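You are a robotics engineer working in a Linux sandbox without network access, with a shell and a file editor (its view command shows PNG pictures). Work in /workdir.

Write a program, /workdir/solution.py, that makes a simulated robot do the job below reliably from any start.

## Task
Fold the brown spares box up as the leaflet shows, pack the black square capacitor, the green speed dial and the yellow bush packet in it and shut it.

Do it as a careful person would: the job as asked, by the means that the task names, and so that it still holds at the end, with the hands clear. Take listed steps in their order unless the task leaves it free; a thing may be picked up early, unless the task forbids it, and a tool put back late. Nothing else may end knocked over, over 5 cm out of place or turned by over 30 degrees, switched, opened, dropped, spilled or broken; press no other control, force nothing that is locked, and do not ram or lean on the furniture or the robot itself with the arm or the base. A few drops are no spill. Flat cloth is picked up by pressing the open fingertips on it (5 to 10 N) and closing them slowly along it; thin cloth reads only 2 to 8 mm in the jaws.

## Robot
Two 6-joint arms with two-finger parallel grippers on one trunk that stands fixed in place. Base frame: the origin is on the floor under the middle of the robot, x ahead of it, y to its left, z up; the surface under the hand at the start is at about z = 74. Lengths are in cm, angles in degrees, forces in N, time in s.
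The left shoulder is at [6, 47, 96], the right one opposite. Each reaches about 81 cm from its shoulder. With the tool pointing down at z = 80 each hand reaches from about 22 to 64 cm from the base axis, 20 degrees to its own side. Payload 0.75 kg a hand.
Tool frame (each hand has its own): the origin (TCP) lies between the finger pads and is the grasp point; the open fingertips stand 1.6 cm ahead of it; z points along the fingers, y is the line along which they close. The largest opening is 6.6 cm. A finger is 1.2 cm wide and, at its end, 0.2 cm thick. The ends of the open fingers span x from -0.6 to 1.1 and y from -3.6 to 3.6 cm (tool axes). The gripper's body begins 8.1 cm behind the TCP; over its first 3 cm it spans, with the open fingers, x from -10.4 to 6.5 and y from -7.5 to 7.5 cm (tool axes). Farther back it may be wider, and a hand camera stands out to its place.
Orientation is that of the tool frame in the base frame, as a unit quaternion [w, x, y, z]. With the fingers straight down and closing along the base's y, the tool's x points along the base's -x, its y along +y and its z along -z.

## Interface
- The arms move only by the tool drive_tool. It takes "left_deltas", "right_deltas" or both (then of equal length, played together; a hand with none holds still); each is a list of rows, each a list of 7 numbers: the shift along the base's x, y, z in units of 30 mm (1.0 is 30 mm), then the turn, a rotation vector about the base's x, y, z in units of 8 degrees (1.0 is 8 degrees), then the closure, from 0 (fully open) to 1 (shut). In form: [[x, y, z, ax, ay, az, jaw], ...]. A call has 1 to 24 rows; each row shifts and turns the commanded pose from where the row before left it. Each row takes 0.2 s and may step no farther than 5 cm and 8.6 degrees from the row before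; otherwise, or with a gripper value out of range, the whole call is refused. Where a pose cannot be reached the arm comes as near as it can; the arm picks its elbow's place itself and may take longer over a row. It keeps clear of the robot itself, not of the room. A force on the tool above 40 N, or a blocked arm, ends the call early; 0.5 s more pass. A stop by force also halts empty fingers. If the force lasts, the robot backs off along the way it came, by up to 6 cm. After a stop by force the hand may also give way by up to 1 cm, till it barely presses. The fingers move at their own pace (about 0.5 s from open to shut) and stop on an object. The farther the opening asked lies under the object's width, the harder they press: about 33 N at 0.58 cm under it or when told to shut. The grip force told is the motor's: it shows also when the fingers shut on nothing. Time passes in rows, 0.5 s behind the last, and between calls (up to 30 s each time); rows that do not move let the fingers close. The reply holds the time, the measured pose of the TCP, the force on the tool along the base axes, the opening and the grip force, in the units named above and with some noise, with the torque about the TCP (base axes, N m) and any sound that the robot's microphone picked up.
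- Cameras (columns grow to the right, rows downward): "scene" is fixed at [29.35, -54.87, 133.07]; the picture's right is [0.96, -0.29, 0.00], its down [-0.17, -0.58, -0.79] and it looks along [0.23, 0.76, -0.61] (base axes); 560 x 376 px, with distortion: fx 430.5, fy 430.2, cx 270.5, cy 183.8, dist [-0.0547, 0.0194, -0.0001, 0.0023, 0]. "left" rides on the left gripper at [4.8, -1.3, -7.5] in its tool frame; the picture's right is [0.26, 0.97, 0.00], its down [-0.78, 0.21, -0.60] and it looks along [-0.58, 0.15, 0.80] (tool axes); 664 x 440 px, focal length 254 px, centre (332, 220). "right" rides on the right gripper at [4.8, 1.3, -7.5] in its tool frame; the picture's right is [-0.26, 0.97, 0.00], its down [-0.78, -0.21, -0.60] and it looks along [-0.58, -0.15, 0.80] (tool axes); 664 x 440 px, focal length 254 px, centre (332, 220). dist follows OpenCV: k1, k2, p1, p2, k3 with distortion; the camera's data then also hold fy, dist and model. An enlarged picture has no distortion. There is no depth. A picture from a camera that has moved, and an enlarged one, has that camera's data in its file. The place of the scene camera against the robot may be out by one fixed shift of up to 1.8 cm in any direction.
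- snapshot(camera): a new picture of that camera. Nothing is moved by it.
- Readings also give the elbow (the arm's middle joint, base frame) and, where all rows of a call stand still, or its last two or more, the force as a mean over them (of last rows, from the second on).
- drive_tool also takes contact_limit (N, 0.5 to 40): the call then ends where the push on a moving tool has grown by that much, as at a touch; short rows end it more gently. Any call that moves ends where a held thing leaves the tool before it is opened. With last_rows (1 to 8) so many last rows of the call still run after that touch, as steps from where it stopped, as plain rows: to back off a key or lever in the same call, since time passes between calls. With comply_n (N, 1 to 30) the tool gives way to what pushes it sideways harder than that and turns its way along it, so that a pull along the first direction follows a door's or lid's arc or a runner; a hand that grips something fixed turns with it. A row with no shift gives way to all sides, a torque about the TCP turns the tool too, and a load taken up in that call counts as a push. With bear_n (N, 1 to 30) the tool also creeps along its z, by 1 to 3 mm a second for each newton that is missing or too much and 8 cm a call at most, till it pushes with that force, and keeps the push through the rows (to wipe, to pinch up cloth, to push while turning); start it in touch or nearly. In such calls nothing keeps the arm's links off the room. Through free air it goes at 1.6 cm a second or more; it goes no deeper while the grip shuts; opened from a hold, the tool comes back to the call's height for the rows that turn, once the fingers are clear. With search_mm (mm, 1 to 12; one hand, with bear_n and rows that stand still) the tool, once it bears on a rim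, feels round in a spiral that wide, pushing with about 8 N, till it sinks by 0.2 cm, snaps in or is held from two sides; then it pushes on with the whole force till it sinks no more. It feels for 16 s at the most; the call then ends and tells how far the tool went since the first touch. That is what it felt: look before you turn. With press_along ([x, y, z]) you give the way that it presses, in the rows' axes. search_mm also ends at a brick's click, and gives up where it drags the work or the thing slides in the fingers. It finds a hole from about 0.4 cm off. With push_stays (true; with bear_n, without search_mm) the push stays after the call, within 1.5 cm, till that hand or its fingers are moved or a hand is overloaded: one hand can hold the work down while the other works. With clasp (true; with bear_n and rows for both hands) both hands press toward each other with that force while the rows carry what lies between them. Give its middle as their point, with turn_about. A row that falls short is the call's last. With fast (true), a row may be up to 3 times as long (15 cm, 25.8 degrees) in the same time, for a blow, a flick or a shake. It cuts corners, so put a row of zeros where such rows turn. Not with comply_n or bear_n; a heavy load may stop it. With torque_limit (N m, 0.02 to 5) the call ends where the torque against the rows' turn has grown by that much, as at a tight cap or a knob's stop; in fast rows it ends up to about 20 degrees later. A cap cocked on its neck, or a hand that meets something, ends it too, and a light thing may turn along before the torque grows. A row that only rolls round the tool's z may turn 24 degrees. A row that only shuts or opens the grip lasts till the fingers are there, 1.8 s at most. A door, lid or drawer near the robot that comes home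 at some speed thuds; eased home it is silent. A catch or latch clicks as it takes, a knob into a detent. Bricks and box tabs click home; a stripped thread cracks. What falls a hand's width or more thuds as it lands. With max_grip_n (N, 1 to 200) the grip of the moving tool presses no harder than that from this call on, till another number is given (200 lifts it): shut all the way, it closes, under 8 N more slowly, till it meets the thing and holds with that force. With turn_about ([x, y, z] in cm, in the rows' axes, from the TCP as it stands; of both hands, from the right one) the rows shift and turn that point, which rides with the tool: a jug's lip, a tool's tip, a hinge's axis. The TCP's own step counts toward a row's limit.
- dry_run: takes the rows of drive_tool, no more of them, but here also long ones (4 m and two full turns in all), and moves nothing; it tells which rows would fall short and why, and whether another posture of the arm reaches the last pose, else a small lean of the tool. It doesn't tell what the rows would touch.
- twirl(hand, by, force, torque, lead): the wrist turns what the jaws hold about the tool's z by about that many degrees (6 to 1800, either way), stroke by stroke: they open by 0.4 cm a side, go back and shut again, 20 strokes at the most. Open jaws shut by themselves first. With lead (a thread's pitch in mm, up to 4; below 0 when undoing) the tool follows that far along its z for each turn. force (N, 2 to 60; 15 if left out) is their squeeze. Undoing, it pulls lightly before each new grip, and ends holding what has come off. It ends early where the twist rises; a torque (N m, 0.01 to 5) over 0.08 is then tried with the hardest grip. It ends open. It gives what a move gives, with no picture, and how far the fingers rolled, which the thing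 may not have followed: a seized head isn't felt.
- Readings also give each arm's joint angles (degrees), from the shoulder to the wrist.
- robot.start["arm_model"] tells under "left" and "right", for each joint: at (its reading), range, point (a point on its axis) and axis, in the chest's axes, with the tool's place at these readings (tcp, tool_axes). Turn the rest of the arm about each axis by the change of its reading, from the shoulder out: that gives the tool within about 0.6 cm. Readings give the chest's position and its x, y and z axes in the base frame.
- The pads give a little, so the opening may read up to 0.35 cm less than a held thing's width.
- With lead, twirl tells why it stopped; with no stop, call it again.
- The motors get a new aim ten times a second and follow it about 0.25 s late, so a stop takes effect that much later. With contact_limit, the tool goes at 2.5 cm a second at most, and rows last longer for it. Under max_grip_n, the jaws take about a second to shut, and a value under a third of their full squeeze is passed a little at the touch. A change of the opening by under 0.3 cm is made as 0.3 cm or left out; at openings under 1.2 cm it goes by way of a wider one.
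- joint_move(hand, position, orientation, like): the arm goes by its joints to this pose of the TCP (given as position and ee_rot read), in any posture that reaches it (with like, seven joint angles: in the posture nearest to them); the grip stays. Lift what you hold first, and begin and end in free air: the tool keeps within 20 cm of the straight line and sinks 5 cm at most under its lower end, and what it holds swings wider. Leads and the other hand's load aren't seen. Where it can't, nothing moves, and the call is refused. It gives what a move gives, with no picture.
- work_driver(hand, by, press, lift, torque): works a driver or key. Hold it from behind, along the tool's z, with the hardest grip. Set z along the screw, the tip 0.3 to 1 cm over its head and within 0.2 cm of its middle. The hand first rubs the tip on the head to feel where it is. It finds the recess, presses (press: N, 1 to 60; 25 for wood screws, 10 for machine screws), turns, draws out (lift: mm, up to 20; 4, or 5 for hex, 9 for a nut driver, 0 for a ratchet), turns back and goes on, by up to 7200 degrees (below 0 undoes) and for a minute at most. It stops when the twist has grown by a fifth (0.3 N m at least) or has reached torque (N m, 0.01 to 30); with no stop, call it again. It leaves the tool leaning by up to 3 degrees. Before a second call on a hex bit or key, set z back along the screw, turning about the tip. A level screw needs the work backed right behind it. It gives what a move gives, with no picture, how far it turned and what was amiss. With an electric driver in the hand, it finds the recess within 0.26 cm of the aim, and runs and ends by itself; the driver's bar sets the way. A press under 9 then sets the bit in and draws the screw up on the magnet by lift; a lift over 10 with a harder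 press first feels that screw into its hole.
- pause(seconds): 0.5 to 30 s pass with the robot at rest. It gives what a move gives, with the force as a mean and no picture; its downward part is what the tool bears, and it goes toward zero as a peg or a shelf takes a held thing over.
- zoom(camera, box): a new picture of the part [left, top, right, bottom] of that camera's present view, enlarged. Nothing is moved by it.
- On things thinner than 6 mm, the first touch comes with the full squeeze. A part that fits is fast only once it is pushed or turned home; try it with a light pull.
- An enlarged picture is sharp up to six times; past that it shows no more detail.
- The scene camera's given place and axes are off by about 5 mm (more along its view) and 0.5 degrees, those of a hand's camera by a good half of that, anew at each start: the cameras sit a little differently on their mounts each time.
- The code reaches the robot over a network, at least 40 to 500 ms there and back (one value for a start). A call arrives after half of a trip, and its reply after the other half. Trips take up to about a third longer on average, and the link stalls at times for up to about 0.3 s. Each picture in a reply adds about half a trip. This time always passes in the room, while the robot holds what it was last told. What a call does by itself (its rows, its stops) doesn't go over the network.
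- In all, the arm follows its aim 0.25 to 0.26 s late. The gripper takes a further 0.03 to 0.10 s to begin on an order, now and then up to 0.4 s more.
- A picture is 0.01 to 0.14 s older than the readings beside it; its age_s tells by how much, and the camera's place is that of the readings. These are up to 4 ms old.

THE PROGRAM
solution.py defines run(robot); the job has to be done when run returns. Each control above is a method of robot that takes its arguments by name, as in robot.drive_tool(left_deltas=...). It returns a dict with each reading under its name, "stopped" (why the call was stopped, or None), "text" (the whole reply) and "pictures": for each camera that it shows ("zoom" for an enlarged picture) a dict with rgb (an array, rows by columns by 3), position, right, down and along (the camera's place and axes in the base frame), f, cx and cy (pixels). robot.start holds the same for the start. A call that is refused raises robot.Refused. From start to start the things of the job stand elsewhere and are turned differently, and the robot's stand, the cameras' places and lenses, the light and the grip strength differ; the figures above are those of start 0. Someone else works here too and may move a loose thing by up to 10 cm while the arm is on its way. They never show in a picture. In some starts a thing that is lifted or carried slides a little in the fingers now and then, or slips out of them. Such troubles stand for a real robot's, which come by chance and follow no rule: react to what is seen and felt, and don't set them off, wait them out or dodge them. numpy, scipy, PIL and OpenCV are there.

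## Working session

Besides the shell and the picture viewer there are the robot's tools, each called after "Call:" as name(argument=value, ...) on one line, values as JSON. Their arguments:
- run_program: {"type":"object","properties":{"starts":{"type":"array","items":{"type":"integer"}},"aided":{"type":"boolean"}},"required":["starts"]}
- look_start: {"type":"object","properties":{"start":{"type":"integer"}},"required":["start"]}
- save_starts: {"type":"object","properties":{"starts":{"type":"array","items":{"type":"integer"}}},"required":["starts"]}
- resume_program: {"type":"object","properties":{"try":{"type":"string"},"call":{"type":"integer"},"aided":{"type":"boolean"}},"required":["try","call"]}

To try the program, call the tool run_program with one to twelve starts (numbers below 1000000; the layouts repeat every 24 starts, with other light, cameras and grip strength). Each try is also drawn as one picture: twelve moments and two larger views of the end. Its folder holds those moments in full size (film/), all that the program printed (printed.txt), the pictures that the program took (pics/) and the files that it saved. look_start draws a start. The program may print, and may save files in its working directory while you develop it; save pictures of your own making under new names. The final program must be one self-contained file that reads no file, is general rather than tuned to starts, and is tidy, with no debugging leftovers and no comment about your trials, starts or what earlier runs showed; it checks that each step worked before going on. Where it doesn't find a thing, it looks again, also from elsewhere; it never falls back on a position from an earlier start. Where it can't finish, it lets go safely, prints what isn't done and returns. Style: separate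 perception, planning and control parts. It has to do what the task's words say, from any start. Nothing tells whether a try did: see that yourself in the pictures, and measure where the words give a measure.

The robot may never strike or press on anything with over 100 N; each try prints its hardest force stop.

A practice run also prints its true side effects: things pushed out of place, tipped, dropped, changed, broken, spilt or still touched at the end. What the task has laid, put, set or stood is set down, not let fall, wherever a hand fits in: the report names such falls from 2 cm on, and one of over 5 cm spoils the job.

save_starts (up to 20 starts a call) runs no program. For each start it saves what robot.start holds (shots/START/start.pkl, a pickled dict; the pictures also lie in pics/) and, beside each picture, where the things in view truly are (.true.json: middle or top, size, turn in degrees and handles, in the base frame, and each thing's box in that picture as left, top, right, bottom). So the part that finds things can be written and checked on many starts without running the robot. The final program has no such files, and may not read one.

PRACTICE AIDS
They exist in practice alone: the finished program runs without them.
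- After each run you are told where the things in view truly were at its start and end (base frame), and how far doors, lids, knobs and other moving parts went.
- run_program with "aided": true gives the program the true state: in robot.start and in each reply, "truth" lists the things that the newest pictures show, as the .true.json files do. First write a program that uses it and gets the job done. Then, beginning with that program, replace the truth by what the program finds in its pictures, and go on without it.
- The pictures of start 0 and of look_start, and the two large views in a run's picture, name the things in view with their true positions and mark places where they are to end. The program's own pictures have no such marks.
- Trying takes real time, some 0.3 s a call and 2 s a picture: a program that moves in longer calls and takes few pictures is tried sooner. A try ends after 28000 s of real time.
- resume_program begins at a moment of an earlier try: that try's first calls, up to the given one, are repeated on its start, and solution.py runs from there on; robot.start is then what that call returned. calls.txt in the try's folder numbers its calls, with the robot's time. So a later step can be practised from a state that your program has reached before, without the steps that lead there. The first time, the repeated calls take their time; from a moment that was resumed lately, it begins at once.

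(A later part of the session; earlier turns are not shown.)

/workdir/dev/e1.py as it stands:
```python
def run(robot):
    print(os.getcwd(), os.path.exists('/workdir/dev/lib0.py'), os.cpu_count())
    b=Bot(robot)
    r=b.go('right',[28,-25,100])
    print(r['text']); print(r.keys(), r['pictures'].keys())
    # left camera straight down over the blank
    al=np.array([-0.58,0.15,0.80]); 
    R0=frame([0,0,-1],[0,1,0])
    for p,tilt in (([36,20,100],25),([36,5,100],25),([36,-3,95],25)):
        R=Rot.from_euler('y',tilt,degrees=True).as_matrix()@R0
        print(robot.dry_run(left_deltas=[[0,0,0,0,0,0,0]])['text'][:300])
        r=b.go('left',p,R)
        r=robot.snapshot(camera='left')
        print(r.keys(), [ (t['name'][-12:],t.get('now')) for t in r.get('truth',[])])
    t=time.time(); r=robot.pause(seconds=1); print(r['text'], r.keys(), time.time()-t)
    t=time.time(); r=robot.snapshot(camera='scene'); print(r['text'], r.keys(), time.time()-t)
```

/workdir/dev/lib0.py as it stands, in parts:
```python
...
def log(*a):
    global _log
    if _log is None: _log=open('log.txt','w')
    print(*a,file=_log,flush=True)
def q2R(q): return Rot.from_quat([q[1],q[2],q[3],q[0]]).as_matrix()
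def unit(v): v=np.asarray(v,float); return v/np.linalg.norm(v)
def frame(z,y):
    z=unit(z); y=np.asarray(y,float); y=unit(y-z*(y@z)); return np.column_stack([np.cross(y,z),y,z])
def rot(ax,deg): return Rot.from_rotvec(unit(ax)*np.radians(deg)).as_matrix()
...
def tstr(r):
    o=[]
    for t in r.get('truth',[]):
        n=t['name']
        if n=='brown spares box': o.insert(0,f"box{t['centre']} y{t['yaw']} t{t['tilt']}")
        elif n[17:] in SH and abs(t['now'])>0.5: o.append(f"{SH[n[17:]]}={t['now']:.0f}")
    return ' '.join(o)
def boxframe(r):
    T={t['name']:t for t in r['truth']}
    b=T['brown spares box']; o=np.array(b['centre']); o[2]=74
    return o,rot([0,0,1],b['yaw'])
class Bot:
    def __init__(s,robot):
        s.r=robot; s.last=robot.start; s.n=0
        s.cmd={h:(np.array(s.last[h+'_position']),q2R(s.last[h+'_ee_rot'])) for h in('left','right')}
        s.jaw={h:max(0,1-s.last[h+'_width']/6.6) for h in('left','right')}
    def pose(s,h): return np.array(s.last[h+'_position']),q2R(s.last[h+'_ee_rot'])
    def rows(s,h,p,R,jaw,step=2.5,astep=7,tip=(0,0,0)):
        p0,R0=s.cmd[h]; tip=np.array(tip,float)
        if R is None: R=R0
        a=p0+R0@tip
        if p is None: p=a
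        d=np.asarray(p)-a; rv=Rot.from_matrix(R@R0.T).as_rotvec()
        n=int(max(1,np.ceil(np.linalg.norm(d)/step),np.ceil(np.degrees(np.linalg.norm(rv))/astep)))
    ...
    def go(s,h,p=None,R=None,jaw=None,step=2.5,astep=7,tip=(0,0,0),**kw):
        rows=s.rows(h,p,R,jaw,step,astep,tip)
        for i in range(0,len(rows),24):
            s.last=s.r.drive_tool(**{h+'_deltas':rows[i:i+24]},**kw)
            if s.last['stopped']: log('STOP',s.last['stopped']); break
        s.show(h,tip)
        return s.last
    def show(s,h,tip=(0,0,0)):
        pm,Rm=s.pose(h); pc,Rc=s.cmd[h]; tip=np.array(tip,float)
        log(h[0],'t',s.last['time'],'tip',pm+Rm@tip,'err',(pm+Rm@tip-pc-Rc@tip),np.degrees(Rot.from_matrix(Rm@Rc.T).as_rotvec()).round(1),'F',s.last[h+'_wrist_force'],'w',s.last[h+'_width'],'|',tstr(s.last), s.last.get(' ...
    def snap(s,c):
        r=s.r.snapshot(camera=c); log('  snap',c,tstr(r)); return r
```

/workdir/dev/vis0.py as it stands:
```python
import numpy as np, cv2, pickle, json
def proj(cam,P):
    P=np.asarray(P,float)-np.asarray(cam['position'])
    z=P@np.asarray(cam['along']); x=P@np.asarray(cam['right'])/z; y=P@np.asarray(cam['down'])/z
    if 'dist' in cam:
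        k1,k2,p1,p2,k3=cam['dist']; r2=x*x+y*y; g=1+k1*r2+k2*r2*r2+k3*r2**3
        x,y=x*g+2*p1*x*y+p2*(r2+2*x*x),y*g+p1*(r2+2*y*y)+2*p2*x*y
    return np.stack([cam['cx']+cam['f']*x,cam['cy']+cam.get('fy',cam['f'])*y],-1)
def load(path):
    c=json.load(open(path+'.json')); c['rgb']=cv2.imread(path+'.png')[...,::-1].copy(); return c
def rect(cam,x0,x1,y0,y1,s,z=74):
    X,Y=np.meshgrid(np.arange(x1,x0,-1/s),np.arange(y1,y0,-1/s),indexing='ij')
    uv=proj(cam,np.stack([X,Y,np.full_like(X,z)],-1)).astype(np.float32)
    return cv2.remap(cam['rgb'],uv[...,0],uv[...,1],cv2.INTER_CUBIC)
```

```bash
cd /workdir; d=$(ls -d runs/* | tail -1); cat $d/log.txt; ls $d/pics | grep png | tr '\n' ' '
```

```text
r t 2.6 tip [38.65  0.1  78.69] err [-0.24 -0.17  0.69] [0.4 0.3 0.2] F [0.3, -0.2, 1.2] w 0.0 | box[37.1, 3.4, 74.1] y-4.0 t0 
r t 3.6 tip [38.62  0.07 75.64] err [-0.27 -0.19  0.64] [0.5 0.4 0.1] F [0.8, 1.1, 1.5] w 0.0 | box[37.1, 3.4, 74.1] y-4.0 t0 
r t 4.5 tip [38.77  0.28 74.87] err [-0.12  0.01  1.57] [ 1.2 -0.   0. ] F [-4.6, -6.5, 15.9] w 0.0 | box[37.2, 3.7, 74.1] y-4.0 t0 
l t 6.9 tip [39.63 38.84 78.43] err [0.05 0.02 0.43] [ 0.2 -0.5  0.7] F [0.8, -0.2, 0.8] w 6.59 | box[37.3, 3.7, 74.1] y-4.0 t0 
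  snap left box[37.3, 3.7, 74.1] y-4.0 t0
  snap scene box[37.3, 3.7, 74.1] y-4.0 t0
l t 8.3 tip [39.16 38.63 75.45] err [-0.41 -0.19  0.45] [-0.5  0.2  0.6] F [-1.4, -0.3, 2.7] w 6.59 | box[37.3, 3.7, 74.1] y-4.0 t0 
l t 9.1 tip [38.98 38.61 74.42] err [-0.6  -0.21  0.42] [-0.5  0.3  0.5] F [-2.8, -0.1, 1.4] w 6.59 | box[37.3, 3.7, 74.1] y-4.0 t0 
l t 10.0 tip [39.07 38.62 73.9 ] err [-0.51 -0.2   0.4 ] [-0.4  0.5  0.6] F [-2.7, -0.3, 1.4] w 6.59 | box[37.3, 3.7, 74.1] y-4.0 t0 
l t 10.8 tip [39.03 38.61 73.64] err [-0.55 -0.21  0.44] [-0.5  0.3  0.6] F [-2.4, -0.7, 2.2] w 6.59 | box[37.3, 3.7, 74.1] y-4.0 t0 
l t 11.6 tip [39.1  38.63 73.36] err [-0.48 -0.18  0.46] [-0.6  0.5  0.6] F [-4.7, 1.4, 6.6] w 6.55 | box[37.3, 3.7, 74.1] y-4.0 t0 
l t 12.5 tip [39.11 38.66 73.31] err [-0.47 -0.15  0.71] [-0.7  0.5  1. ] F [-6.7, 1.3, 12.5] w 6.47 | box[37.3, 3.7, 74.1] y-4.0 t0 
  snap left box[37.3, 3.7, 74.1] y-4.0 t0
l t 13.5 tip [39.11 38.63 73.33] err [-0.43  0.31  0.43] [-0.8  0.8  1.4] F [-4.3, 4.7, 10.3] w 6.51 | box[37.3, 3.7, 74.1] y-4.0 t0 
l t 14.3 tip [39.13 38.59 73.32] err [-0.38  0.77  0.42] [-0.8  1.4  2. ] F [-6.1, 9.3, 12.9] w 6.47 | box[37.3, 3.7, 74.1] y-4.0 t0 
l t 15.1 tip [39.22 38.55 73.35] err [-0.25  1.23  0.45] [-0.6  1.3  2.8] F [-5.7, 9.7, 12.9] w 6.51 | box[37.3, 3.7, 74.1] y-4.0 t0 
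l t 15.9 tip [39.59 38.21 73.38] err [0.16 1.39 0.48] [-0.4  0.7  3.2] F [-2.8, 12.5, 12.4] w 6.55 | box[37.3, 3.8, 74.1] y-4.0 t0 
l t 16.8 tip [39.78 37.54 73.41] err [0.38 1.22 0.51] [-0.3 -0.1  2.7] F [1.6, 6.1, 4.8] w 6.59 | box[37.3, 3.8, 74.1] y-4.0 t0 
l t 17.6 tip [40.06 37.47 73.37] err [0.7  1.65 0.47] [-0.3 -0.9  2.9] F [1.0, 9.9, 9.5] w 6.59 | box[37.3, 3.8, 74.1] y-4.0 t0 
  snap left box[37.3, 3.8, 74.1] y-4.0 t0
l t 18.6 tip [40.06 37.45 73.39] err [0.7  1.63 0.09] [-0.2 -0.9  3.1] F [3.2, 9.0, 2.2] w 6.59 | box[37.3, 3.8, 74.1] y-4.0 t0 
l t 19.6 tip [39.77 37.47 73.41] err [ 0.4   1.65 -0.29] [ 0.1 -0.2  3. ] F [2.5, 9.2, -2.6] w 6.59 | box[37.3, 3.8, 74.1] y-4.0 t0 
l t 20.5 tip [39.75 37.48 73.63] err [ 0.38  1.66 -0.37] [ 0.3 -0.1  3. ] F [3.2, 8.8, -3.9] w 6.59 | box[37.3, 3.8, 74.1] y-4.0 t0 
l t 21.3 tip [39.77 37.45 74.15] err [ 0.4   1.63 -0.35] [ 0.3 -0.1  2.9] F [2.5, 8.6, -2.6] w 6.59 | box[37.3, 3.8, 74.1] y-4.0 t0 FL=1 LID=2 
l t 22.1 tip [39.78 37.42 74.69] err [ 0.42  1.7  -0.31] [ 0.3 -0.2  3. ] F [2.7, 8.9, -2.8] w 6.59 | box[37.3, 3.8, 74.1] y-4.0 t0 FL=2 LID=3 
l t 23.0 tip [39.81 37.33 75.66] err [ 0.47  2.   -0.34] [ 0.5 -0.1  3.3] F [2.9, 10.3, -2.5] w 6.59 | box[37.3, 3.8, 74.1] y-4.0 t0 FL=4 LID=5 
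l t 23.8 tip [39.99 36.79 76.73] err [ 0.72  2.46 -0.27] [ 0.4 -0.4  3.8] F [4.8, 13.8, -0.9] w 6.59 | box[37.4, 3.5, 74.1] y-4.0 t0 FL=14 LID=6 
l t 24.6 tip [39.11 33.43 76.84] err [-0.08  0.1  -0.16] [0.1 0.1 0.7] F [1.8, -1.1, -3.0] w 6.59 | box[37.4, 3.3, 74.1] y-4.0 t0 FL=14 
  snap left box[37.4, 3.3, 74.1] y-4.0 t0 FL=14
l t 26.0 tip [38.99 39.05 79.62] err [-0.62 -0.26 -0.38] [-0.5  1.1  1. ] F [-1.3, 0.6, -2.3] w 6.59 | box[37.5, 3.3, 74.1] y-4.0 t0 FL=14 
  snap left box[37.5, 3.3, 74.1] y-4.0 t0 FL=14
000_left.png 000_right.png 000_scene.png 006_left.png 007_scene.png 015_left.png 023_left.png 033_left.png 035_left.png 
```

```bash
cd /workdir
python3 - <<'E'
s=open('/workdir/dev/lib0.py').read()
s=s.replace("""        s.jaw={h:max(0,1-s.last[h+'_width']/6.6) for h in('left','right')}
""","""        s.jaw={h:max(0,1-s.last[h+'_width']/6.6) for h in('left','right')}
        s.hist={}
        if prev:
            H=pickle.load(open(f'/workdir/runs/{prev}/state.pkl','rb')); t=s.last['time']
            k=max(k for k in H if k<=t+0.01); s.hist={a:b for a,b in H.items() if a<=k}; s.cmd,s.jaw=dict(H[k][0]),dict(H[k][1])
    def save(s):
        s.hist[s.last['time']]=(dict(s.cmd),dict(s.jaw)); pickle.dump(s.hist,open('state.pkl','wb'))
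""").replace("def __init__(s,robot):","def __init__(s,robot,prev=None):").replace("        s.show(h,tip)\n","        s.save(); s.show(h,tip)\n")
open('/workdir/dev/lib0.py','w').write(s)
E
cat > dev/e3.py <<'E'
import sys; sys.path.insert(0,'/workdir/dev')
from lib0 import *
def run(robot):
    b=Bot(robot); o,B=boxframe(robot.start); W=lambda *p:o+B@np.array(p,float)
    T=(0,0,1.6)
    Rr=frame([0.15,0.35,-1],[0.6,0.8,0])
    b.go('right',W(4,-5,4),Rr,1,tip=T)
    for z in (1,-0.5): b.go('right',W(4,-5,z),tip=T)
    R=frame([0,0,-1],B@[-1,0,0]); F=(0.25,3.3,1.6)
    b.go('left',W(-14.6,5,12),R,0,tip=F)
    b.go('left',W(-14.6,5,3),R,0,tip=F)
    b.snap('left')
    for z in (1,0,-0.5,-0.8,-1.1): b.go('left',W(-14.6,5,z),tip=F)
    b.snap('left')
    for x in (-14,-13.5,-13,-12.5): b.go('left',W(x,5,-0.8),tip=F)
    b.snap('left')
    def arc(a,r=4.4): 
        a=np.radians(a); return W(-8.15-r*np.cos(a),5,r*np.sin(a))
    for a in (0,10,20,30): b.go('left',arc(a),tip=F)
    b.snap('left')
    for a in (45,60): b.go('left',arc(a),tip=F)
    b.go('left',arc(30,5.5),tip=F)
    for top in (75,90,105,120,140):
        b.go('left',arc(60,4.5),tip=F)
        for a in np.linspace(60,top,4)[1:]: b.go('left',arc(a,4.0),tip=F)
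        b.go('left',arc(80,4.5),tip=F)
        b.go('left',arc(35,5.5),tip=F)
        log('released',top,tstr(robot.pause(seconds=2)))
    b.snap('left')
    log(tstr(robot.pause(seconds=20)))
E
cp dev/e3.py solution.py
```

```text
(no output)
```

Call:
run_program(starts=[0], aided=true)

```text
start 0: the program ran to its end; ended at 85 s after 62 calls; force stops 1, the hardest at 40 N; side effects: parcel is still touched; picture: runs/007_start0/film.png
truly, at the start (base frame, cm): brown spares box middle [37.1, 3.4, 74.1], turned -4.0 degrees; black square capacitor middle [58.6, 20.4, 74.9], turned 47.0 degrees; brown spares box inside top [37.1, 3.6, 74.3], turned -4.0 degrees; green speed dial middle [56.0, 27.1, 74.9], turned 176.0 degrees; yellow bush packet middle [59.9, 11.0, 74.9], turned 162.0 degrees; brown spares box lid flap middle [39.0, 34.3, 74.1], turned to 0.0 degrees (shut 90.0, open 0.0); brown spares box front wall middle [36.4, -7.4, 74.1], turned to -0.0 degrees (shut 90.0, open 0.0); brown spares box wall top middle [36.2, -10.4, 74.1], turned to -0.0 degrees (shut 90.0, open 0.0); brown spares box inner wall middle [36.1, -13.3, 74.1], turned to 0.0 degrees (shut 90.0, open 0.0); long spacer middle [36.8, 56.5, 78.6], turned 90.0 degrees; brown spares box left front ear middle [25.7, -6.6, 74.1], turned to -0.0 degrees (shut 90.0, open 0.0); brown spares box right front ear middle [47.2, -8.0, 74.1], turned to -0.0 degrees (shut 90.0, open 0.0); brown spares box left side middle [26.3, 4.1, 74.1], turned to -0.0 degrees (shut 90.0, open 0.0); brown spares box lid middle [38.4, 24.5, 74.1], turned to 0.0 degrees (shut 90.0, open 0.0); brown spares box right lid wing middle [48.1, 24.3, 74.1], turned to 0.0 degrees (shut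 90.0, open 0.0); brown spares box right side middle [47.9, 2.8, 74.1], turned to -0.0 degrees (shut 90.0, open 0.0)
truly, at the end (base frame, cm): brown spares box middle [37.4, 3.5, 74.1], turned -3.0 degrees; black square capacitor middle [58.6, 20.4, 74.9], turned 47.0 degrees; green speed dial middle [56.0, 27.1, 74.9], turned 176.0 degrees; yellow bush packet middle [59.9, 11.0, 74.9], turned 162.0 degrees; brown spares box front wall middle [36.8, -7.3, 74.2], turned to 0.0 degrees (shut 90.0, open 0.0); brown spares box left back ear middle [27.1, 14.8, 74.2], turned to 0.0 degrees (shut 90.0, open 0.0); brown spares box left side middle [26.6, 4.1, 74.2], turned to 0.0 degrees (shut 90.0, open 0.0); brown spares box wall top middle [36.6, -10.3, 74.2], turned to -0.0 degrees (shut 90.0, open 0.0); brown spares box right front ear middle [47.6, -7.8, 74.2], turned to 0.0 degrees (shut 90.0, open 0.0); brown spares box right side middle [48.2, 2.9, 74.2], turned to 0.0 degrees (shut 90.0, open 0.0); brown spares box inner wall middle [36.5, -13.2, 74.1], turned to 0.0 degrees (shut 90.0, open 0.0); brown spares box back wall middle [37.9, 14.3, 74.2], turned to 0.0 degrees (shut 90.0, open 0.0); brown spares box left front ear middle [26.0, -6.7, 74.2], turned to 0.0 degrees (shut 90.0, open 0.0); brown spares box left lid wing middle [28.8, 25.5, 74.2], turned to 0.0 degrees (shut 90.0, open 0.0); brown spares box right back ear middle [48.7, 13.7, 74.2], turned to 0.0 degrees (shut 90.0, open 0.0); brown spares box lid middle [38.5, 24.6, 74.2], turned to -0.0 degrees (shut 90.0, open 0.0)
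truly, parts that move: brown spares box lid flap turns from 90 (shut) to 0 (open) degrees: 0 at the start, 0 to 0 on the way, 0 at the end; brown spares box front wall turns from 90 (shut) to 0 (open) degrees: -0 at the start, -0 to -0 on the way, 0 at the end; brown spares box wall top turns from 90 (shut) to 0 (open) degrees: -0 at the start, -0 to -0 on the way, -0 at the end; brown spares box inner wall turns from 90 (shut) to 0 (open) degrees: 0 at the start, 0 to 0 on the way, 0 at the end; brown spares box left front ear turns from 90 (shut) to 0 (open) degrees: -0 at the start, -0 to -0 on the way, 0 at the end; brown spares box right front ear turns from 90 (shut) to 0 (open) degrees: -0 at the start, -0 to -0 on the way, 0 at the end; brown spares box left side turns from 90 (shut) to 0 (open) degrees: -0 at the start, -0 to -0 on the way, 0 at the end; brown spares box lid turns from 90 (shut) to 0 (open) degrees: 0 at the start, -0.1 to 0 on the way, -0 at the end
```

```bash
cd /workdir; d=$(ls -d runs/* | tail -1); cat $d/log.txt; ls $d/pics | grep png | tr '\n' ' '
```

```text
r t 2.6 tip [40.51 -2.04 78.69] err [-0.23 -0.18  0.69] [-0.3 -0.7 -0.1] F [0.3, -0.3, 1.2] w 0.0 | box[37.1, 3.4, 74.1] y-4.0 t0 
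r t 3.6 tip [40.54 -2.04 75.63] err [-0.2  -0.18  0.63] [-0.2 -0.6 -0.2] F [0.6, 0.9, 1.4] w 0.0 | box[37.1, 3.4, 74.1] y-4.0 t0 
r t 4.4 tip [40.62 -1.95 74.56] err [-0.12 -0.08  1.06] [ 0.1 -0.8 -0.3] F [-2.4, -2.9, 8.3] w 0.0 | box[37.2, 3.5, 74.1] y-3.0 t0 
l t 8.4 tip [22.82 10.02 86.17] err [-0.06  0.61  0.17] [ 2.   0.3 -0.1] F [-1.6, 3.2, 0.1] w 6.59 | box[37.2, 3.6, 74.1] y-3.0 t0 
l t 9.9 tip [23.01  9.54 77.54] err [0.13 0.14 0.54] [1.2 0.  0. ] F [0.4, -1.0, 1.7] w 6.59 | box[37.2, 3.6, 74.1] y-3.0 t0 
  snap left box[37.2, 3.6, 74.1] y-3.0 t0
l t 10.9 tip [23.04  9.57 75.53] err [0.15 0.16 0.53] [ 1.5 -0.2  0. ] F [0.1, -0.1, 0.8] w 6.59 | box[37.2, 3.6, 74.1] y-3.0 t0 
l t 11.7 tip [23.01  9.54 74.54] err [0.12 0.13 0.54] [ 1.5 -0.2  0. ] F [1.1, -1.1, 1.6] w 6.59 | box[37.2, 3.6, 74.1] y-3.0 t0 
l t 12.5 tip [22.99  9.49 74.4 ] err [0.1  0.09 0.9 ] [ 1.4 -0.3  0.6] F [-2.9, 3.9, 12.2] w 6.55 | box[37.2, 3.6, 74.1] y-3.0 t0 
l t 13.3 tip [23.    9.45 74.38] err [0.12 0.04 1.18] [ 1.4 -0.5  0.9] F [-4.9, 7.6, 19.9] w 6.51 | box[37.2, 3.6, 74.1] y-3.0 t0 
l t 14.2 tip [23.02  9.39 74.34] err [ 0.14 -0.01  1.44] [ 1.2 -0.4  1.4] F [-6.5, 9.2, 26.8] w 6.47 | box[37.2, 3.6, 74.1] y-3.0 t0 
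  snap left box[37.2, 3.6, 74.1] y-3.0 t0
l t 15.2 tip [23.04  9.39 74.35] err [-0.45  0.03  1.15] [ 1.3 -0.5  1.5] F [-7.6, 10.3, 20.7] w 6.47 | box[37.2, 3.6, 74.1] y-3.0 t0 
l t 16.0 tip [23.1   9.36 74.41] err [-0.88  0.04  1.21] [ 1.6 -0.1  1.4] F [-10.7, 12.2, 23.8] w 6.44 | box[37.2, 3.5, 74.1] y-3.0 t0 
STOP stopped in row 1 (left hand): the force on the tool passed its limit at 40 N (the readings are from after the stop); the commanded pose is now the measured one
l t 17.0 tip [23.16  9.24 74.47] err [-1.32 -0.05  1.27] [1.8 0.1 1.5] F [-1.6, 0.7, 7.5] w 6.55 | box[37.3, 3.5, 74.1] y-3.0 t0 
l t 17.9 tip [23.17  9.28 74.48] err [-1.81  0.02  1.28] [1.6 0.1 1.2] F [-2.8, 2.0, 3.3] w 6.59 | box[37.4, 3.5, 74.1] y-3.0 t0 
  snap left box[37.4, 3.5, 74.1] y-3.0 t0
l t 18.9 tip [23.36  9.57 74.48] err [-1.57  0.31  0.48] [2.1 0.3 1. ] F [0.3, -0.1, -2.1] w 6.59 | box[37.4, 3.5, 74.2] y-3.0 t0 
l t 19.7 tip [23.33  9.74 75.09] err [-1.67  0.48  0.32] [2.5 0.5 1. ] F [0.1, -0.7, -2.4] w 6.59 | box[37.4, 3.5, 74.1] y-3.0 t0 
l t 20.6 tip [23.47  9.74 75.72] err [-1.73  0.5   0.22] [2.6 0.6 1.2] F [-0.6, 0.0, -2.2] w 6.59 | box[37.4, 3.5, 74.1] y-3.0 t0 
l t 21.4 tip [23.78  9.67 76.49] err [-1.74  0.45  0.29] [2.5 0.5 1.2] F [-0.1, 0.3, -2.9] w 6.59 | box[37.4, 3.5, 74.1] y-3.0 t0 
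  snap left box[37.4, 3.5, 74.1] y-3.0 t0
l t 22.4 tip [24.59  9.69 77.38] err [-1.63  0.51  0.27] [2.6 0.6 1.3] F [0.1, 0.2, -3.0] w 6.59 | box[37.4, 3.5, 74.1] y-3.0 t0 
l t 23.2 tip [25.45  9.54 78.1 ] err [-1.68  0.43  0.29] [2.5 0.5 1.2] F [0.1, -0.1, -3.4] w 6.59 | box[37.4, 3.5, 74.1] y-3.0 t0 
l t 24.2 tip [23.3   9.48 77.39] err [-1.26  0.19  0.64] [2.3 0.2 1. ] F [3.1, -4.0, -2.8] w 6.59 | box[37.4, 3.5, 74.1] y-3.0 t0 
l t 25.2 tip [25.6   9.35 78.78] err [-1.48  0.24  0.89] [1.8 0.1 1.2] F [-1.4, 2.5, -1.0] w 6.59 | box[37.4, 3.5, 74.1] y-3.0 t0 
l t 26.1 tip [26.25  9.13 78.96] err [-1.38  0.06  1.33] [ 1.3 -0.2  1.3] F [-3.8, 3.7, 0.7] w 6.59 | box[37.4, 3.5, 74.1] y-3.0 t0 
l t 27.0 tip [26.44  9.1  79.06] err [-1.51  0.05  1.3 ] [ 1.5 -0.1  1.2] F [-1.8, 3.8, 0.4] w 6.59 | box[37.4, 3.5, 74.1] y-3.0 t0 
l t 27.8 tip [26.8   9.05 79.19] err [-1.48  0.02  1.32] [ 1.5 -0.1  1.2] F [-1.8, 4.2, 0.5] w 6.59 | box[37.4, 3.5, 74.1] y-3.0 t0 
l t 28.6 tip [27.    9.11 79.44] err [-1.54  0.1   1.01] [1.8 0.1 1.2] F [-1.8, 3.2, 0.3] w 6.59 | box[37.4, 3.5, 74.1] y-3.0 t0 
l t 29.6 tip [23.49  9.44 77.72] err [-1.33  0.17  0.57] [2.4 0.4 1.1] F [1.8, -4.3, -2.7] w 6.59 | box[37.4, 3.5, 74.1] y-3.0 t0 
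released 75 box[37.4, 3.5, 74.1] y-3.0 t0
l t 33.1 tip [25.69  9.33 78.99] err [-1.39  0.22  1.1 ] [1.8 0.1 1.5] F [-2.1, 2.3, 0.1] w 6.59 | box[37.4, 3.5, 74.1] y-3.0 t0 
l t 33.9 tip [26.56  9.15 79.11] err [-1.39  0.1   1.35] [1.5 0.  1.4] F [-2.3, 3.1, 0.5] w 6.59 | box[37.4, 3.5, 74.1] y-3.0 t0 
l t 34.7 tip [27.08  9.01 79.23] err [-1.55  0.01  1.29] [ 1.5 -0.1  1.2] F [-2.2, 4.6, 0.6] w 6.59 | box[37.4, 3.5, 74.1] y-3.0 t0 
l t 35.5 tip [27.85  9.02 79.31] err [-1.47  0.06  1.31] [ 1.5 -0.1  1.4] F [-3.8, 3.5, 1.3] w 6.59 | box[37.4, 3.5, 74.1] y-3.0 t0 
l t 36.4 tip [27.33  8.94 79.19] err [-1.21 -0.07  0.76] [1.8 0.3 1.2] F [1.8, -2.5, -1.6] w 6.59 | box[37.4, 3.5, 74.1] y-3.0 t0 
l t 37.4 tip [23.5   9.36 77.74] err [-1.32  0.09  0.58] [2.4 0.3 1.2] F [2.0, -3.8, -2.5] w 6.59 | box[37.4, 3.5, 74.1] y-3.0 t0 
released 90 box[37.4, 3.5, 74.2] y-3.0 t0
l t 40.9 tip [25.67  9.26 78.92] err [-1.4   0.15  1.02] [1.7 0.  1.5] F [-2.6, 3.5, 0.1] w 6.59 | box[37.4, 3.5, 74.2] y-3.0 t0 
l t 41.7 tip [26.88  9.18 79.08] err [-1.41  0.15  1.22] [ 1.5 -0.1  1.4] F [-1.9, 3.6, 0.8] w 6.59 | box[37.4, 3.5, 74.2] y-3.0 t0 
l t 42.5 tip [27.92  9.   79.28] err [-1.4   0.05  1.28] [ 1.5 -0.1  1.4] F [-2.6, 3.9, -0.3] w 6.59 | box[37.4, 3.5, 74.2] y-3.0 t0 
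l t 43.3 tip [28.9   8.97 79.12] err [-1.45  0.08  1.26] [1.5 0.  1.3] F [-2.0, 4.3, 0.8] w 6.59 | box[37.4, 3.5, 74.2] y-3.0 t0 
l t 44.2 tip [27.2   9.09 78.89] err [-1.34  0.08  0.46] [2.5 0.6 1.2] F [2.4, -4.4, -1.4] w 6.59 | box[37.4, 3.5, 74.2] y-3.0 t0 
l t 45.2 tip [23.56  9.42 77.69] err [-1.26  0.15  0.54] [2.4 0.4 1.1] F [2.7, -4.4, -1.8] w 6.59 | box[37.4, 3.5, 74.2] y-3.0 t0 
released 105 box[37.4, 3.5, 74.2] y-3.0 t0
l t 48.8 tip [25.57  9.32 78.89] err [-1.51  0.21  1.  ] [1.8 0.1 1.5] F [-1.5, 2.5, -0.1] w 6.59 | box[37.4, 3.5, 74.2] y-3.0 t0 
l t 49.6 tip [27.17  9.07 79.2 ] err [-1.45  0.07  1.26] [ 1.5 -0.1  1.4] F [-2.5, 2.6, -0.2] w 6.59 | box[37.4, 3.5, 74.2] y-3.0 t0 
l t 50.5 tip [28.59  9.07 79.17] err [-1.42  0.16  1.23] [1.5 0.  1.4] F [-3.2, 3.0, 0.8] w 6.59 | box[37.4, 3.5, 74.2] y-3.0 t0 
l t 51.3 tip [29.87  8.88 78.69] err [-1.44  0.07  1.23] [1.5 0.  1.6] F [-2.1, 3.5, 0.4] w 6.59 | box[37.4, 3.5, 74.2] y-3.0 t0 
l t 52.3 tip [27.24  9.11 78.9 ] err [-1.3   0.1   0.47] [2.5 0.6 1.1] F [3.3, -4.5, -1.5] w 6.59 | box[37.4, 3.5, 74.2] y-3.0 t0 
l t 53.3 tip [23.51  9.4  77.73] err [-1.31  0.13  0.58] [2.4 0.4 1.1] F [2.7, -4.5, -1.8] w 6.59 | box[37.4, 3.5, 74.1] y-3.0 t0 
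released 120 box[37.4, 3.5, 74.2] y-3.0 t0
l t 56.8 tip [25.61  9.32 78.92] err [-1.47  0.21  1.03] [1.8 0.1 1.4] F [-1.3, 0.8, 0.8] w 6.59 | box[37.4, 3.5, 74.2] y-3.0 t0 
l t 57.6 tip [27.66  9.1  79.28] err [-1.43  0.13  1.29] [ 1.5 -0.1  1.4] F [-1.4, 3.6, 0.2] w 6.59 | box[37.4, 3.5, 74.2] y-3.0 t0 
l t 58.4 tip [29.45  8.93 79.  ] err [-1.45  0.09  1.33] [1.5 0.  1.4] F [-1.6, 3.8, 1.1] w 6.59 | box[37.4, 3.5, 74.2] y-3.0 t0 
l t 59.2 tip [30.88  8.81 77.88] err [-1.49  0.07  1.31] [1.5 0.  1.4] F [-3.0, 3.2, -0.4] w 6.59 | box[37.4, 3.5, 74.2] y-3.0 t0 
l t 60.2 tip [27.2   9.02 78.86] err [-1.34  0.01  0.43] [2.5 0.6 1.1] F [3.2, -4.2, -1.0] w 6.59 | box[37.4, 3.5, 74.1] y-3.0 t0 
l t 61.3 tip [23.52  9.42 77.73] err [-1.3   0.15  0.58] [2.4 0.4 1.1] F [1.3, -3.6, -2.3] w 6.59 | box[37.4, 3.5, 74.2] y-3.0 t0 
released 140 box[37.4, 3.5, 74.2] y-3.0 t0
  snap left box[37.4, 3.5, 74.2] y-3.0 t0
box[37.4, 3.5, 74.1] y-3.0 t0
000_left.png 000_right.png 000_scene.png 007_left.png 014_left.png 019_left.png 025_left.png 072_left.png 
```

```bash
cd /workdir; cat > dev/kin.py <<'E'
import numpy as np
from scipy.spatial.transform import Rotation as Rot
L1=np.hypot(30,6); OFF=np.arctan2(6,30); L2=30.0; L3=20.0
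SHO={'left':np.array([6,47,96.]),'right':np.array([6,-47,96.])}
SG={'left':np.array([-1,1,1,-1,1,-1.]),'right':np.array([1,1,1,1,1,1.])}
LO=np.array([-175,-104,2,-175,-105,-175.]); HI=np.array([175,70,178,175,126,175.])
def Rz(a): c,s=np.cos(a),np.sin(a); return np.array([[c,-s,0],[s,c,0],[0,0,1]])
def Ry(a): c,s=np.cos(a),np.sin(a); return np.array([[c,0,s],[0,1,0],[-s,0,c]])
def q6(r,h): q=np.array(r[h+'_joint angles']); return q[[0,1,3,4,5,6]]
def fk(h,q,full=False):
    q=np.radians(q)*SG[h]
    R1=Rz(q[0]); R2=R1@Ry(q[1]); e=SHO[h]+R2@np.array([6,0,30.])
    R3=R2@Ry(q[2]); w=e+R3[:,2]*L2
    R4=R3@Rz(q[3]); R5=R4@Ry(q[4]); R6=R5@Rz(q[5])
    p=w+R6[:,2]*L3
    if full:
        ax=np.array([[0,0,1.],R1[:,1],R1[:,1],R3[:,2],R4[:,1],R5[:,2]])*SG[h][:,None]
        return p,R6,ax,np.array([SHO[h],SHO[h],e,w,w,w])
    return p,R6
def jac(h,q,tip=(0,0,0)):
    p,R,ax,pts=fk(h,q,True); p=p+R@np.array(tip,float)
    return np.vstack([np.cross(ax,p-pts).T,ax.T])
def ik(h,p,R,near=None):
    w=p-R[:,2]*L3-SHO[h]; a=np.arctan2(w[1],w[0]); r=np.hypot(w[0],w[1]); D=np.hypot(r,w[2])
    c=(D*D-L1*L1-L2*L2)/(2*L1*L2)
    if abs(c)>1: return None
    b=np.arccos(c); up=np.arctan2(r,w[2])-np.arctan2(L2*np.sin(b),L1+L2*np.cos(b))
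    q2=up-OFF; q3=b+OFF
    M=(Rz(a)@Ry(q2+q3)).T@R
    q5=np.arccos(np.clip(M[2,2],-1,1)); q4=np.arctan2(M[1,2],M[0,2]); q7=np.arctan2(M[2,1],-M[2,0])
    q=np.degrees([a,q2,q3,q4,q5,q7])*SG[h]
    return q
if __name__=='__main__':
    import pickle
    for s in (0,1,5):
        d=pickle.load(open(f'/workdir/shots/{s}/start.pkl','rb'))
        for h in ('left','right'):
            q=np.array(d['arm_model'][h]['at'])[[0,1,3,4,5,6]]; p,R=fk(h,q); e=d[h+'_ee_rot']; Rm=Rot.from_quat([*e[1:],e[0]]).as_matrix()
            print(np.round(p-d[h+'_position'],2),np.degrees(Rot.from_matrix(R@Rm.T).as_rotvec()).round(2),(ik(h,np.array(d[h+'_position']),Rm)-q).round(2))
E
python3 dev/kin.py
cat > dev/t.py <<'E'
from vis0 import *
import sys
c=load('/workdir/runs/003_start0/pics/006_zoom')
def rectbox(c,o,yaw,s,z,xs=(-15,15),ys=(-21,35)):
    X,Y=np.meshgrid(np.arange(xs[1],xs[0],-1/s),np.arange(ys[0],ys[1],1/s),indexing='ij')
    a=np.radians(yaw)
    P=np.stack([o[0]+X*np.cos(a)-Y*np.sin(a),o[1]+X*np.sin(a)+Y*np.cos(a),np.full_like(X,z)],-1)
    uv=proj(c,P).astype(np.float32)
    return cv2.remap(c['rgb'],uv[...,0],uv[...,1],cv2.INTER_CUBIC)
E
```

```text
[ 0.05 -0.03 -0.03] [-0.06  0.02 -0.09] [ 0.01 -0.12  0.1  -0.06  0.01  0.1 ]
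[ 0.02  0.02 -0.05] [-0.01  0.12  0.07] [ 0.04 -0.14  0.15 -0.1  -0.08  0.1 ]
[ 0.01 -0.01 -0.05] [ 0.02  0.11 -0.06] [ 0.01 -0.1   0.05 -0.04 -0.05  0.07]
[ 0.01  0.03 -0.05] [ 0.03 -0.05  0.09] [-0.02 -0.01 -0.07  0.04  0.13  0.07]
[ 0.04 -0.01 -0.01] [-0.08  0.06 -0.07] [ 0.07 -0.1   0.1  -0.09 -0.03  0.17]
[ 0.02  0.03 -0.04] [0.04 0.03 0.06] [ 0.03 -0.08  0.08 -0.05  0.03  0.07]
```

```bash
cd /workdir
cat > dev/e4.py <<'E'
import sys; sys.path.insert(0,'/workdir/dev')
from lib0 import *
from kin import *
def run(robot):
    b=Bot(robot); o,B=boxframe(robot.start); W=lambda *p:o+B@np.array(p,float)
    b.go('left',[35,50,105])
    # gripper views
    cam=robot.start['pictures']['scene']; al=cam['along']; 
    b.go('right',[35,-4,102],frame([0,0,-1],[0.96,-0.29,0]))
    robot.zoom(camera='scene',box=[110,0,330,200])
    b.go('right',[35,-4,102],frame([0,0,-1],[0.29,0.96,0]))
    robot.zoom(camera='scene',box=[110,0,330,200])
    b.go('right',[20,-30,110],frame([0,0,-1],[0,1,0]))
    b.go('right',[10,-20,125],frame([0.3,0.3,-1],[0,1,0]))
    for bx in ([140,250,320,350],[140,190,320,290],[140,130,320,230]): robot.zoom(camera='scene',box=bx)
    rng=np.random.default_rng(0); D=[]
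    b.go('right',[30,-25,100],frame([0,0,-1],[0,1,0]))
    for h,c in (('left',[36,18,86]),('right',[34,-4,86])):
        if h=='right': b.go('left',[35,45,100],frame([0,0,-1],[0,1,0]))
        for k in range(10):
            p=np.array(c)+rng.uniform(-1,1,3)*[6,8,4]
            rad=p-SHO[h]; rad[2]=0; rad=unit(rad)
            z=rad*rng.uniform(0.0,0.8)+np.cross([0,0,1],rad)*rng.uniform(-.4,.4)+[0,0,-1]
            R=frame(z,rot([0,0,1],rng.uniform(-60,60))@np.cross([0,0,1],rad))
            r=b.go(h,p,R); pic=robot.snapshot(camera=h)
            D.append((h,b.cmd[h],{k:v for k,v in r.items() if k not in('pictures','truth')},'big'))
            for j in range(6):
                p=p+unit(rng.normal(size=3))*rng.choice([0.2,0.5,1.0])
                r=b.go(h,p,R); D.append((h,b.cmd[h],{k:v for k,v in r.items() if k not in('pictures','truth')},'small'))
    pickle.dump(D,open('D.pkl','wb'))
E
cp dev/e4.py solution.py
```

```text
(no output)
```

Call:
run_program(starts=[0])

```text
start 0: the program crashed; ended at 0 s after 0 calls; force stops 0; side effects: none; picture: runs/008_start0/film.png
truly, at the start (base frame, cm): brown spares box middle [37.1, 3.4, 74.1], turned -4.0 degrees; black square capacitor middle [58.6, 20.4, 74.9], turned 47.0 degrees; brown spares box inside top [37.1, 3.6, 74.3], turned -4.0 degrees; green speed dial middle [56.0, 27.1, 74.9], turned 176.0 degrees; yellow bush packet middle [59.9, 11.0, 74.9], turned 162.0 degrees; brown spares box lid flap middle [39.0, 34.3, 74.1], turned to 0.0 degrees (shut 90.0, open 0.0); brown spares box front wall middle [36.4, -7.4, 74.1], turned to -0.0 degrees (shut 90.0, open 0.0); brown spares box wall top middle [36.2, -10.4, 74.1], turned to -0.0 degrees (shut 90.0, open 0.0); brown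 spares box inner wall middle [36.1, -13.3, 74.1], turned to 0.0 degrees (shut 90.0, open 0.0); long spacer middle [36.8, 56.5, 78.6], turned 90.0 degrees; brown spares box left front ear middle [25.7, -6.6, 74.1], turned to -0.0 degrees (shut 90.0, open 0.0); brown spares box right front ear middle [47.2, -8.0, 74.1], turned to -0.0 degrees (shut 90.0, open 0.0); brown spares box left side middle [26.3, 4.1, 74.1], turned to -0.0 degrees (shut 90.0, open 0.0); brown spares box lid middle [38.4, 24.5, 74.1], turned to 0.0 degrees (shut 90.0, open 0.0); brown spares box right lid wing middle [48.1, 24.3, 74.1], turned to 0.0 degrees (shut 90.0, open 0.0); brown spares box right side middle [47.9, 2.8, 74.1], turned to -0.0 degrees (shut 90.0, open 0.0)
truly, at the end (base frame, cm): brown spares box middle [37.1, 3.4, 74.1], turned -4.0 degrees; black square capacitor middle [58.6, 20.4, 74.9], turned 47.0 degrees; brown spares box inside top [37.1, 3.6, 74.3], turned -4.0 degrees; green speed dial middle [56.0, 27.1, 74.9], turned 176.0 degrees; yellow bush packet middle [59.9, 11.0, 74.9], turned 162.0 degrees; brown spares box lid flap middle [39.0, 34.3, 74.1], turned to 0.0 degrees (shut 90.0, open 0.0); brown spares box front wall middle [36.4, -7.4, 74.1], turned to -0.0 degrees (shut 90.0, open 0.0); brown spares box wall top middle [36.2, -10.4, 74.1], turned to -0.0 degrees (shut 90.0, open 0.0); brown spares box inner wall middle [36.1, -13.3, 74.1], turned to 0.0 degrees (shut 90.0, open 0.0); long spacer middle [36.8, 56.5, 78.6], turned 90.0 degrees; brown spares box left front ear middle [25.7, -6.6, 74.1], turned to -0.0 degrees (shut 90.0, open 0.0); brown spares box right front ear middle [47.2, -8.0, 74.1], turned to -0.0 degrees (shut 90.0, open 0.0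); brown spares box left side middle [26.3, 4.1, 74.1], turned to -0.0 degrees (shut 90.0, open 0.0); brown spares box lid middle [38.4, 24.5, 74.1], turned to 0.0 degrees (shut 90.0, open 0.0); brown spares box right lid wing middle [48.1, 24.3, 74.1], turned to 0.0 degrees (shut 90.0, open 0.0); brown spares box right side middle [47.9, 2.8, 74.1], turned to -0.0 degrees (shut 90.0, open 0.0)
truly, parts that move: brown spares box lid flap turns from 90 (shut) to 0 (open) degrees: 0 at the start, 0 to 0 on the way, 0 at the end; brown spares box front wall turns from 90 (shut) to 0 (open) degrees: -0 at the start, -0 to -0 on the way, -0 at the end; brown spares box wall top turns from 90 (shut) to 0 (open) degrees: -0 at the start, -0 to -0 on the way, -0 at the end; brown spares box inner wall turns from 90 (shut) to 0 (open) degrees: 0 at the start, 0 to 0 on the way, 0 at the end; brown spares box left front ear turns from 90 (shut) to 0 (open) degrees: -0 at the start, -0 to -0 on the way, -0 at the end; brown spares box right front ear turns from 90 (shut) to 0 (open) degrees: -0 at the start, -0 to -0 on the way, -0 at the end; brown spares box left side turns from 90 (shut) to 0 (open) degrees: -0 at the start, -0 to -0 on the way, -0 at the end; brown spares box lid turns from 90 (shut) to 0 (open) degrees: 0 at the start, 0 to 0 on the way, 0 at the end
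Traceback (most recent call last):
  File "solution.py", line 5, in run
    b=Bot(robot); o,B=boxframe(robot.start); W=lambda *p:o+B@np.array(p,float)
                      ~~~~~~~~^^^^^^^^^^^^^
  File "/workdir/dev/lib0.py", line 23, in boxframe
    T={t['name']:t for t in r['truth']}
                            ~^^^^^^^^^
KeyError: 'truth'
```

```bash
cd /workdir; d=$(ls -d runs/* | tail -1); grep STOP $d/log.txt; ls $d/pics | grep png | tr '\n' ' '; cat > dev/t.py <<'E'
from lib0 import *; from kin import *
D=pickle.load(open('/workdir/runs/008_start0/D.pkl','rb'))
pq=None
for i,(h,(p,R),r,k) in enumerate(D):
    qc=ik(h,p,R); qm=ik(h,np.array(r[h+'_position']),q2R(r[h+'_ee_rot'])); qr=q6(r,h)
    if qc is None or qm is None: print('unreach'); pq=None; continue
    if pq is not None and (i<15 or 70<i<85): print(h[0],k[0],'dq',qc-pq,'err',qr-qc,'F',r[h+'_wrist_force'])
    pq=qc
E
cd dev; python3 t.py
```

```text
000_left.png 000_right.png 000_scene.png grep: runs/008_start0/log.txt: No such file or directory
Traceback (most recent call last):
  File "/workdir/dev/t.py", line 2, in <module>
    D=pickle.load(open('/workdir/runs/008_start0/D.pkl','rb'))
                  ~~~~^^^^^^^^^^^^^^^^^^^^^^^^^^^^^^^^^^^^^^^
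FileNotFoundError: [Errno 2] No such file or directory: '/workdir/runs/008_start0/D.pkl'
```

Call:
run_program(starts=[0], aided=true)

```text
start 0: the program ran to its end; ended at 169 s after 172 calls; force stops 0; side effects: none; picture: runs/009_start0/film.png
truly, at the start (base frame, cm): brown spares box middle [37.1, 3.4, 74.1], turned -4.0 degrees; black square capacitor middle [58.6, 20.4, 74.9], turned 47.0 degrees; brown spares box inside top [37.1, 3.6, 74.3], turned -4.0 degrees; green speed dial middle [56.0, 27.1, 74.9], turned 176.0 degrees; yellow bush packet middle [59.9, 11.0, 74.9], turned 162.0 degrees; brown spares box lid flap middle [39.0, 34.3, 74.1], turned to 0.0 degrees (shut 90.0, open 0.0); brown spares box front wall middle [36.4, -7.4, 74.1], turned to -0.0 degrees (shut 90.0, open 0.0); brown spares box wall top middle [36.2, -10.4, 74.1], turned to -0.0 degrees (shut 90.0, open 0.0); brown spares box inner wall middle [36.1, -13.3, 74.1], turned to 0.0 degrees (shut 90.0, open 0.0); long spacer middle [36.8, 56.5, 78.6], turned 90.0 degrees; brown spares box left front ear middle [25.7, -6.6, 74.1], turned to -0.0 degrees (shut 90.0, open 0.0); brown spares box right front ear middle [47.2, -8.0, 74.1], turned to -0.0 degrees (shut 90.0, open 0.0); brown spares box left side middle [26.3, 4.1, 74.1], turned to -0.0 degrees (shut 90.0, open 0.0); brown spares box lid middle [38.4, 24.5, 74.1], turned to 0.0 degrees (shut 90.0, open 0.0); brown spares box right lid wing middle [48.1, 24.3, 74.1], turned to 0.0 degrees (shut 90.0, open 0.0); brown spares box right side middle [47.9, 2.8, 74.1], turned to -0.0 degrees (shut 90.0, open 0.0)
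truly, at the end (base frame, cm): brown spares box middle [37.1, 3.4, 74.1], turned -4.0 degrees; black square capacitor middle [58.6, 20.4, 74.9], turned 47.0 degrees; brown spares box inside top [37.1, 3.6, 74.3], turned -4.0 degrees; green speed dial middle [56.0, 27.1, 74.9], turned 176.0 degrees; yellow bush packet middle [59.9, 11.0, 74.9], turned 162.0 degrees; brown spares box left front ear middle [25.7, -6.6, 74.1], turned to -0.0 degrees (shut 90.0, open 0.0); brown spares box front wall middle [36.4, -7.4, 74.1], turned to -0.0 degrees (shut 90.0, open 0.0); brown spares box wall top middle [36.2, -10.4, 74.1], turned to -0.0 degrees (shut 90.0, open 0.0); brown spares box inner wall middle [36.1, -13.3, 74.1], turned to 0.0 degrees (shut 90.0, open 0.0); brown spares box left side middle [26.3, 4.1, 74.1], turned to -0.0 degrees (shut 90.0, open 0.0); brown spares box right front ear middle [47.2, -8.0, 74.1], turned to -0.0 degrees (shut 90.0, open 0.0); long spacer middle [36.8, 56.5, 78.6], turned 90.0 degrees; brown spares box right side middle [47.9, 2.8, 74.1], turned to -0.0 degrees (shut 90.0, open 0.0); brown spares box left back ear middle [27.0, 14.8, 74.1], turned to 0.0 degrees (shut 90.0, open 0.0); brown spares box back wall middle [37.8, 14.2, 74.1], turned to -0.0 degrees (shut 90.0, open 0.0); brass thumb nut middle [31.8, 56.5, 75.5], turned 90.0 degrees
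truly, parts that move: brown spares box lid flap turns from 90 (shut) to 0 (open) degrees: 0 at the start, 0 to 0 on the way, 0 at the end; brown spares box front wall turns from 90 (shut) to 0 (open) degrees: -0 at the start, -0 to -0 on the way, -0 at the end; brown spares box wall top turns from 90 (shut) to 0 (open) degrees: -0 at the start, -0 to -0 on the way, -0 at the end; brown spares box inner wall turns from 90 (shut) to 0 (open) degrees: 0 at the start, 0 to 0 on the way, 0 at the end; brown spares box left front ear turns from 90 (shut) to 0 (open) degrees: -0 at the start, -0 to -0 on the way, -0 at the end; brown spares box right front ear turns from 90 (shut) to 0 (open) degrees: -0 at the start, -0 to -0 on the way, -0 at the end; brown spares box left side turns from 90 (shut) to 0 (open) degrees: -0 at the start, -0 to -0 on the way, -0 at the end; brown spares box lid turns from 90 (shut) to 0 (open) degrees: 0 at the start, 0 to 0 on the way, 0 at the end
```

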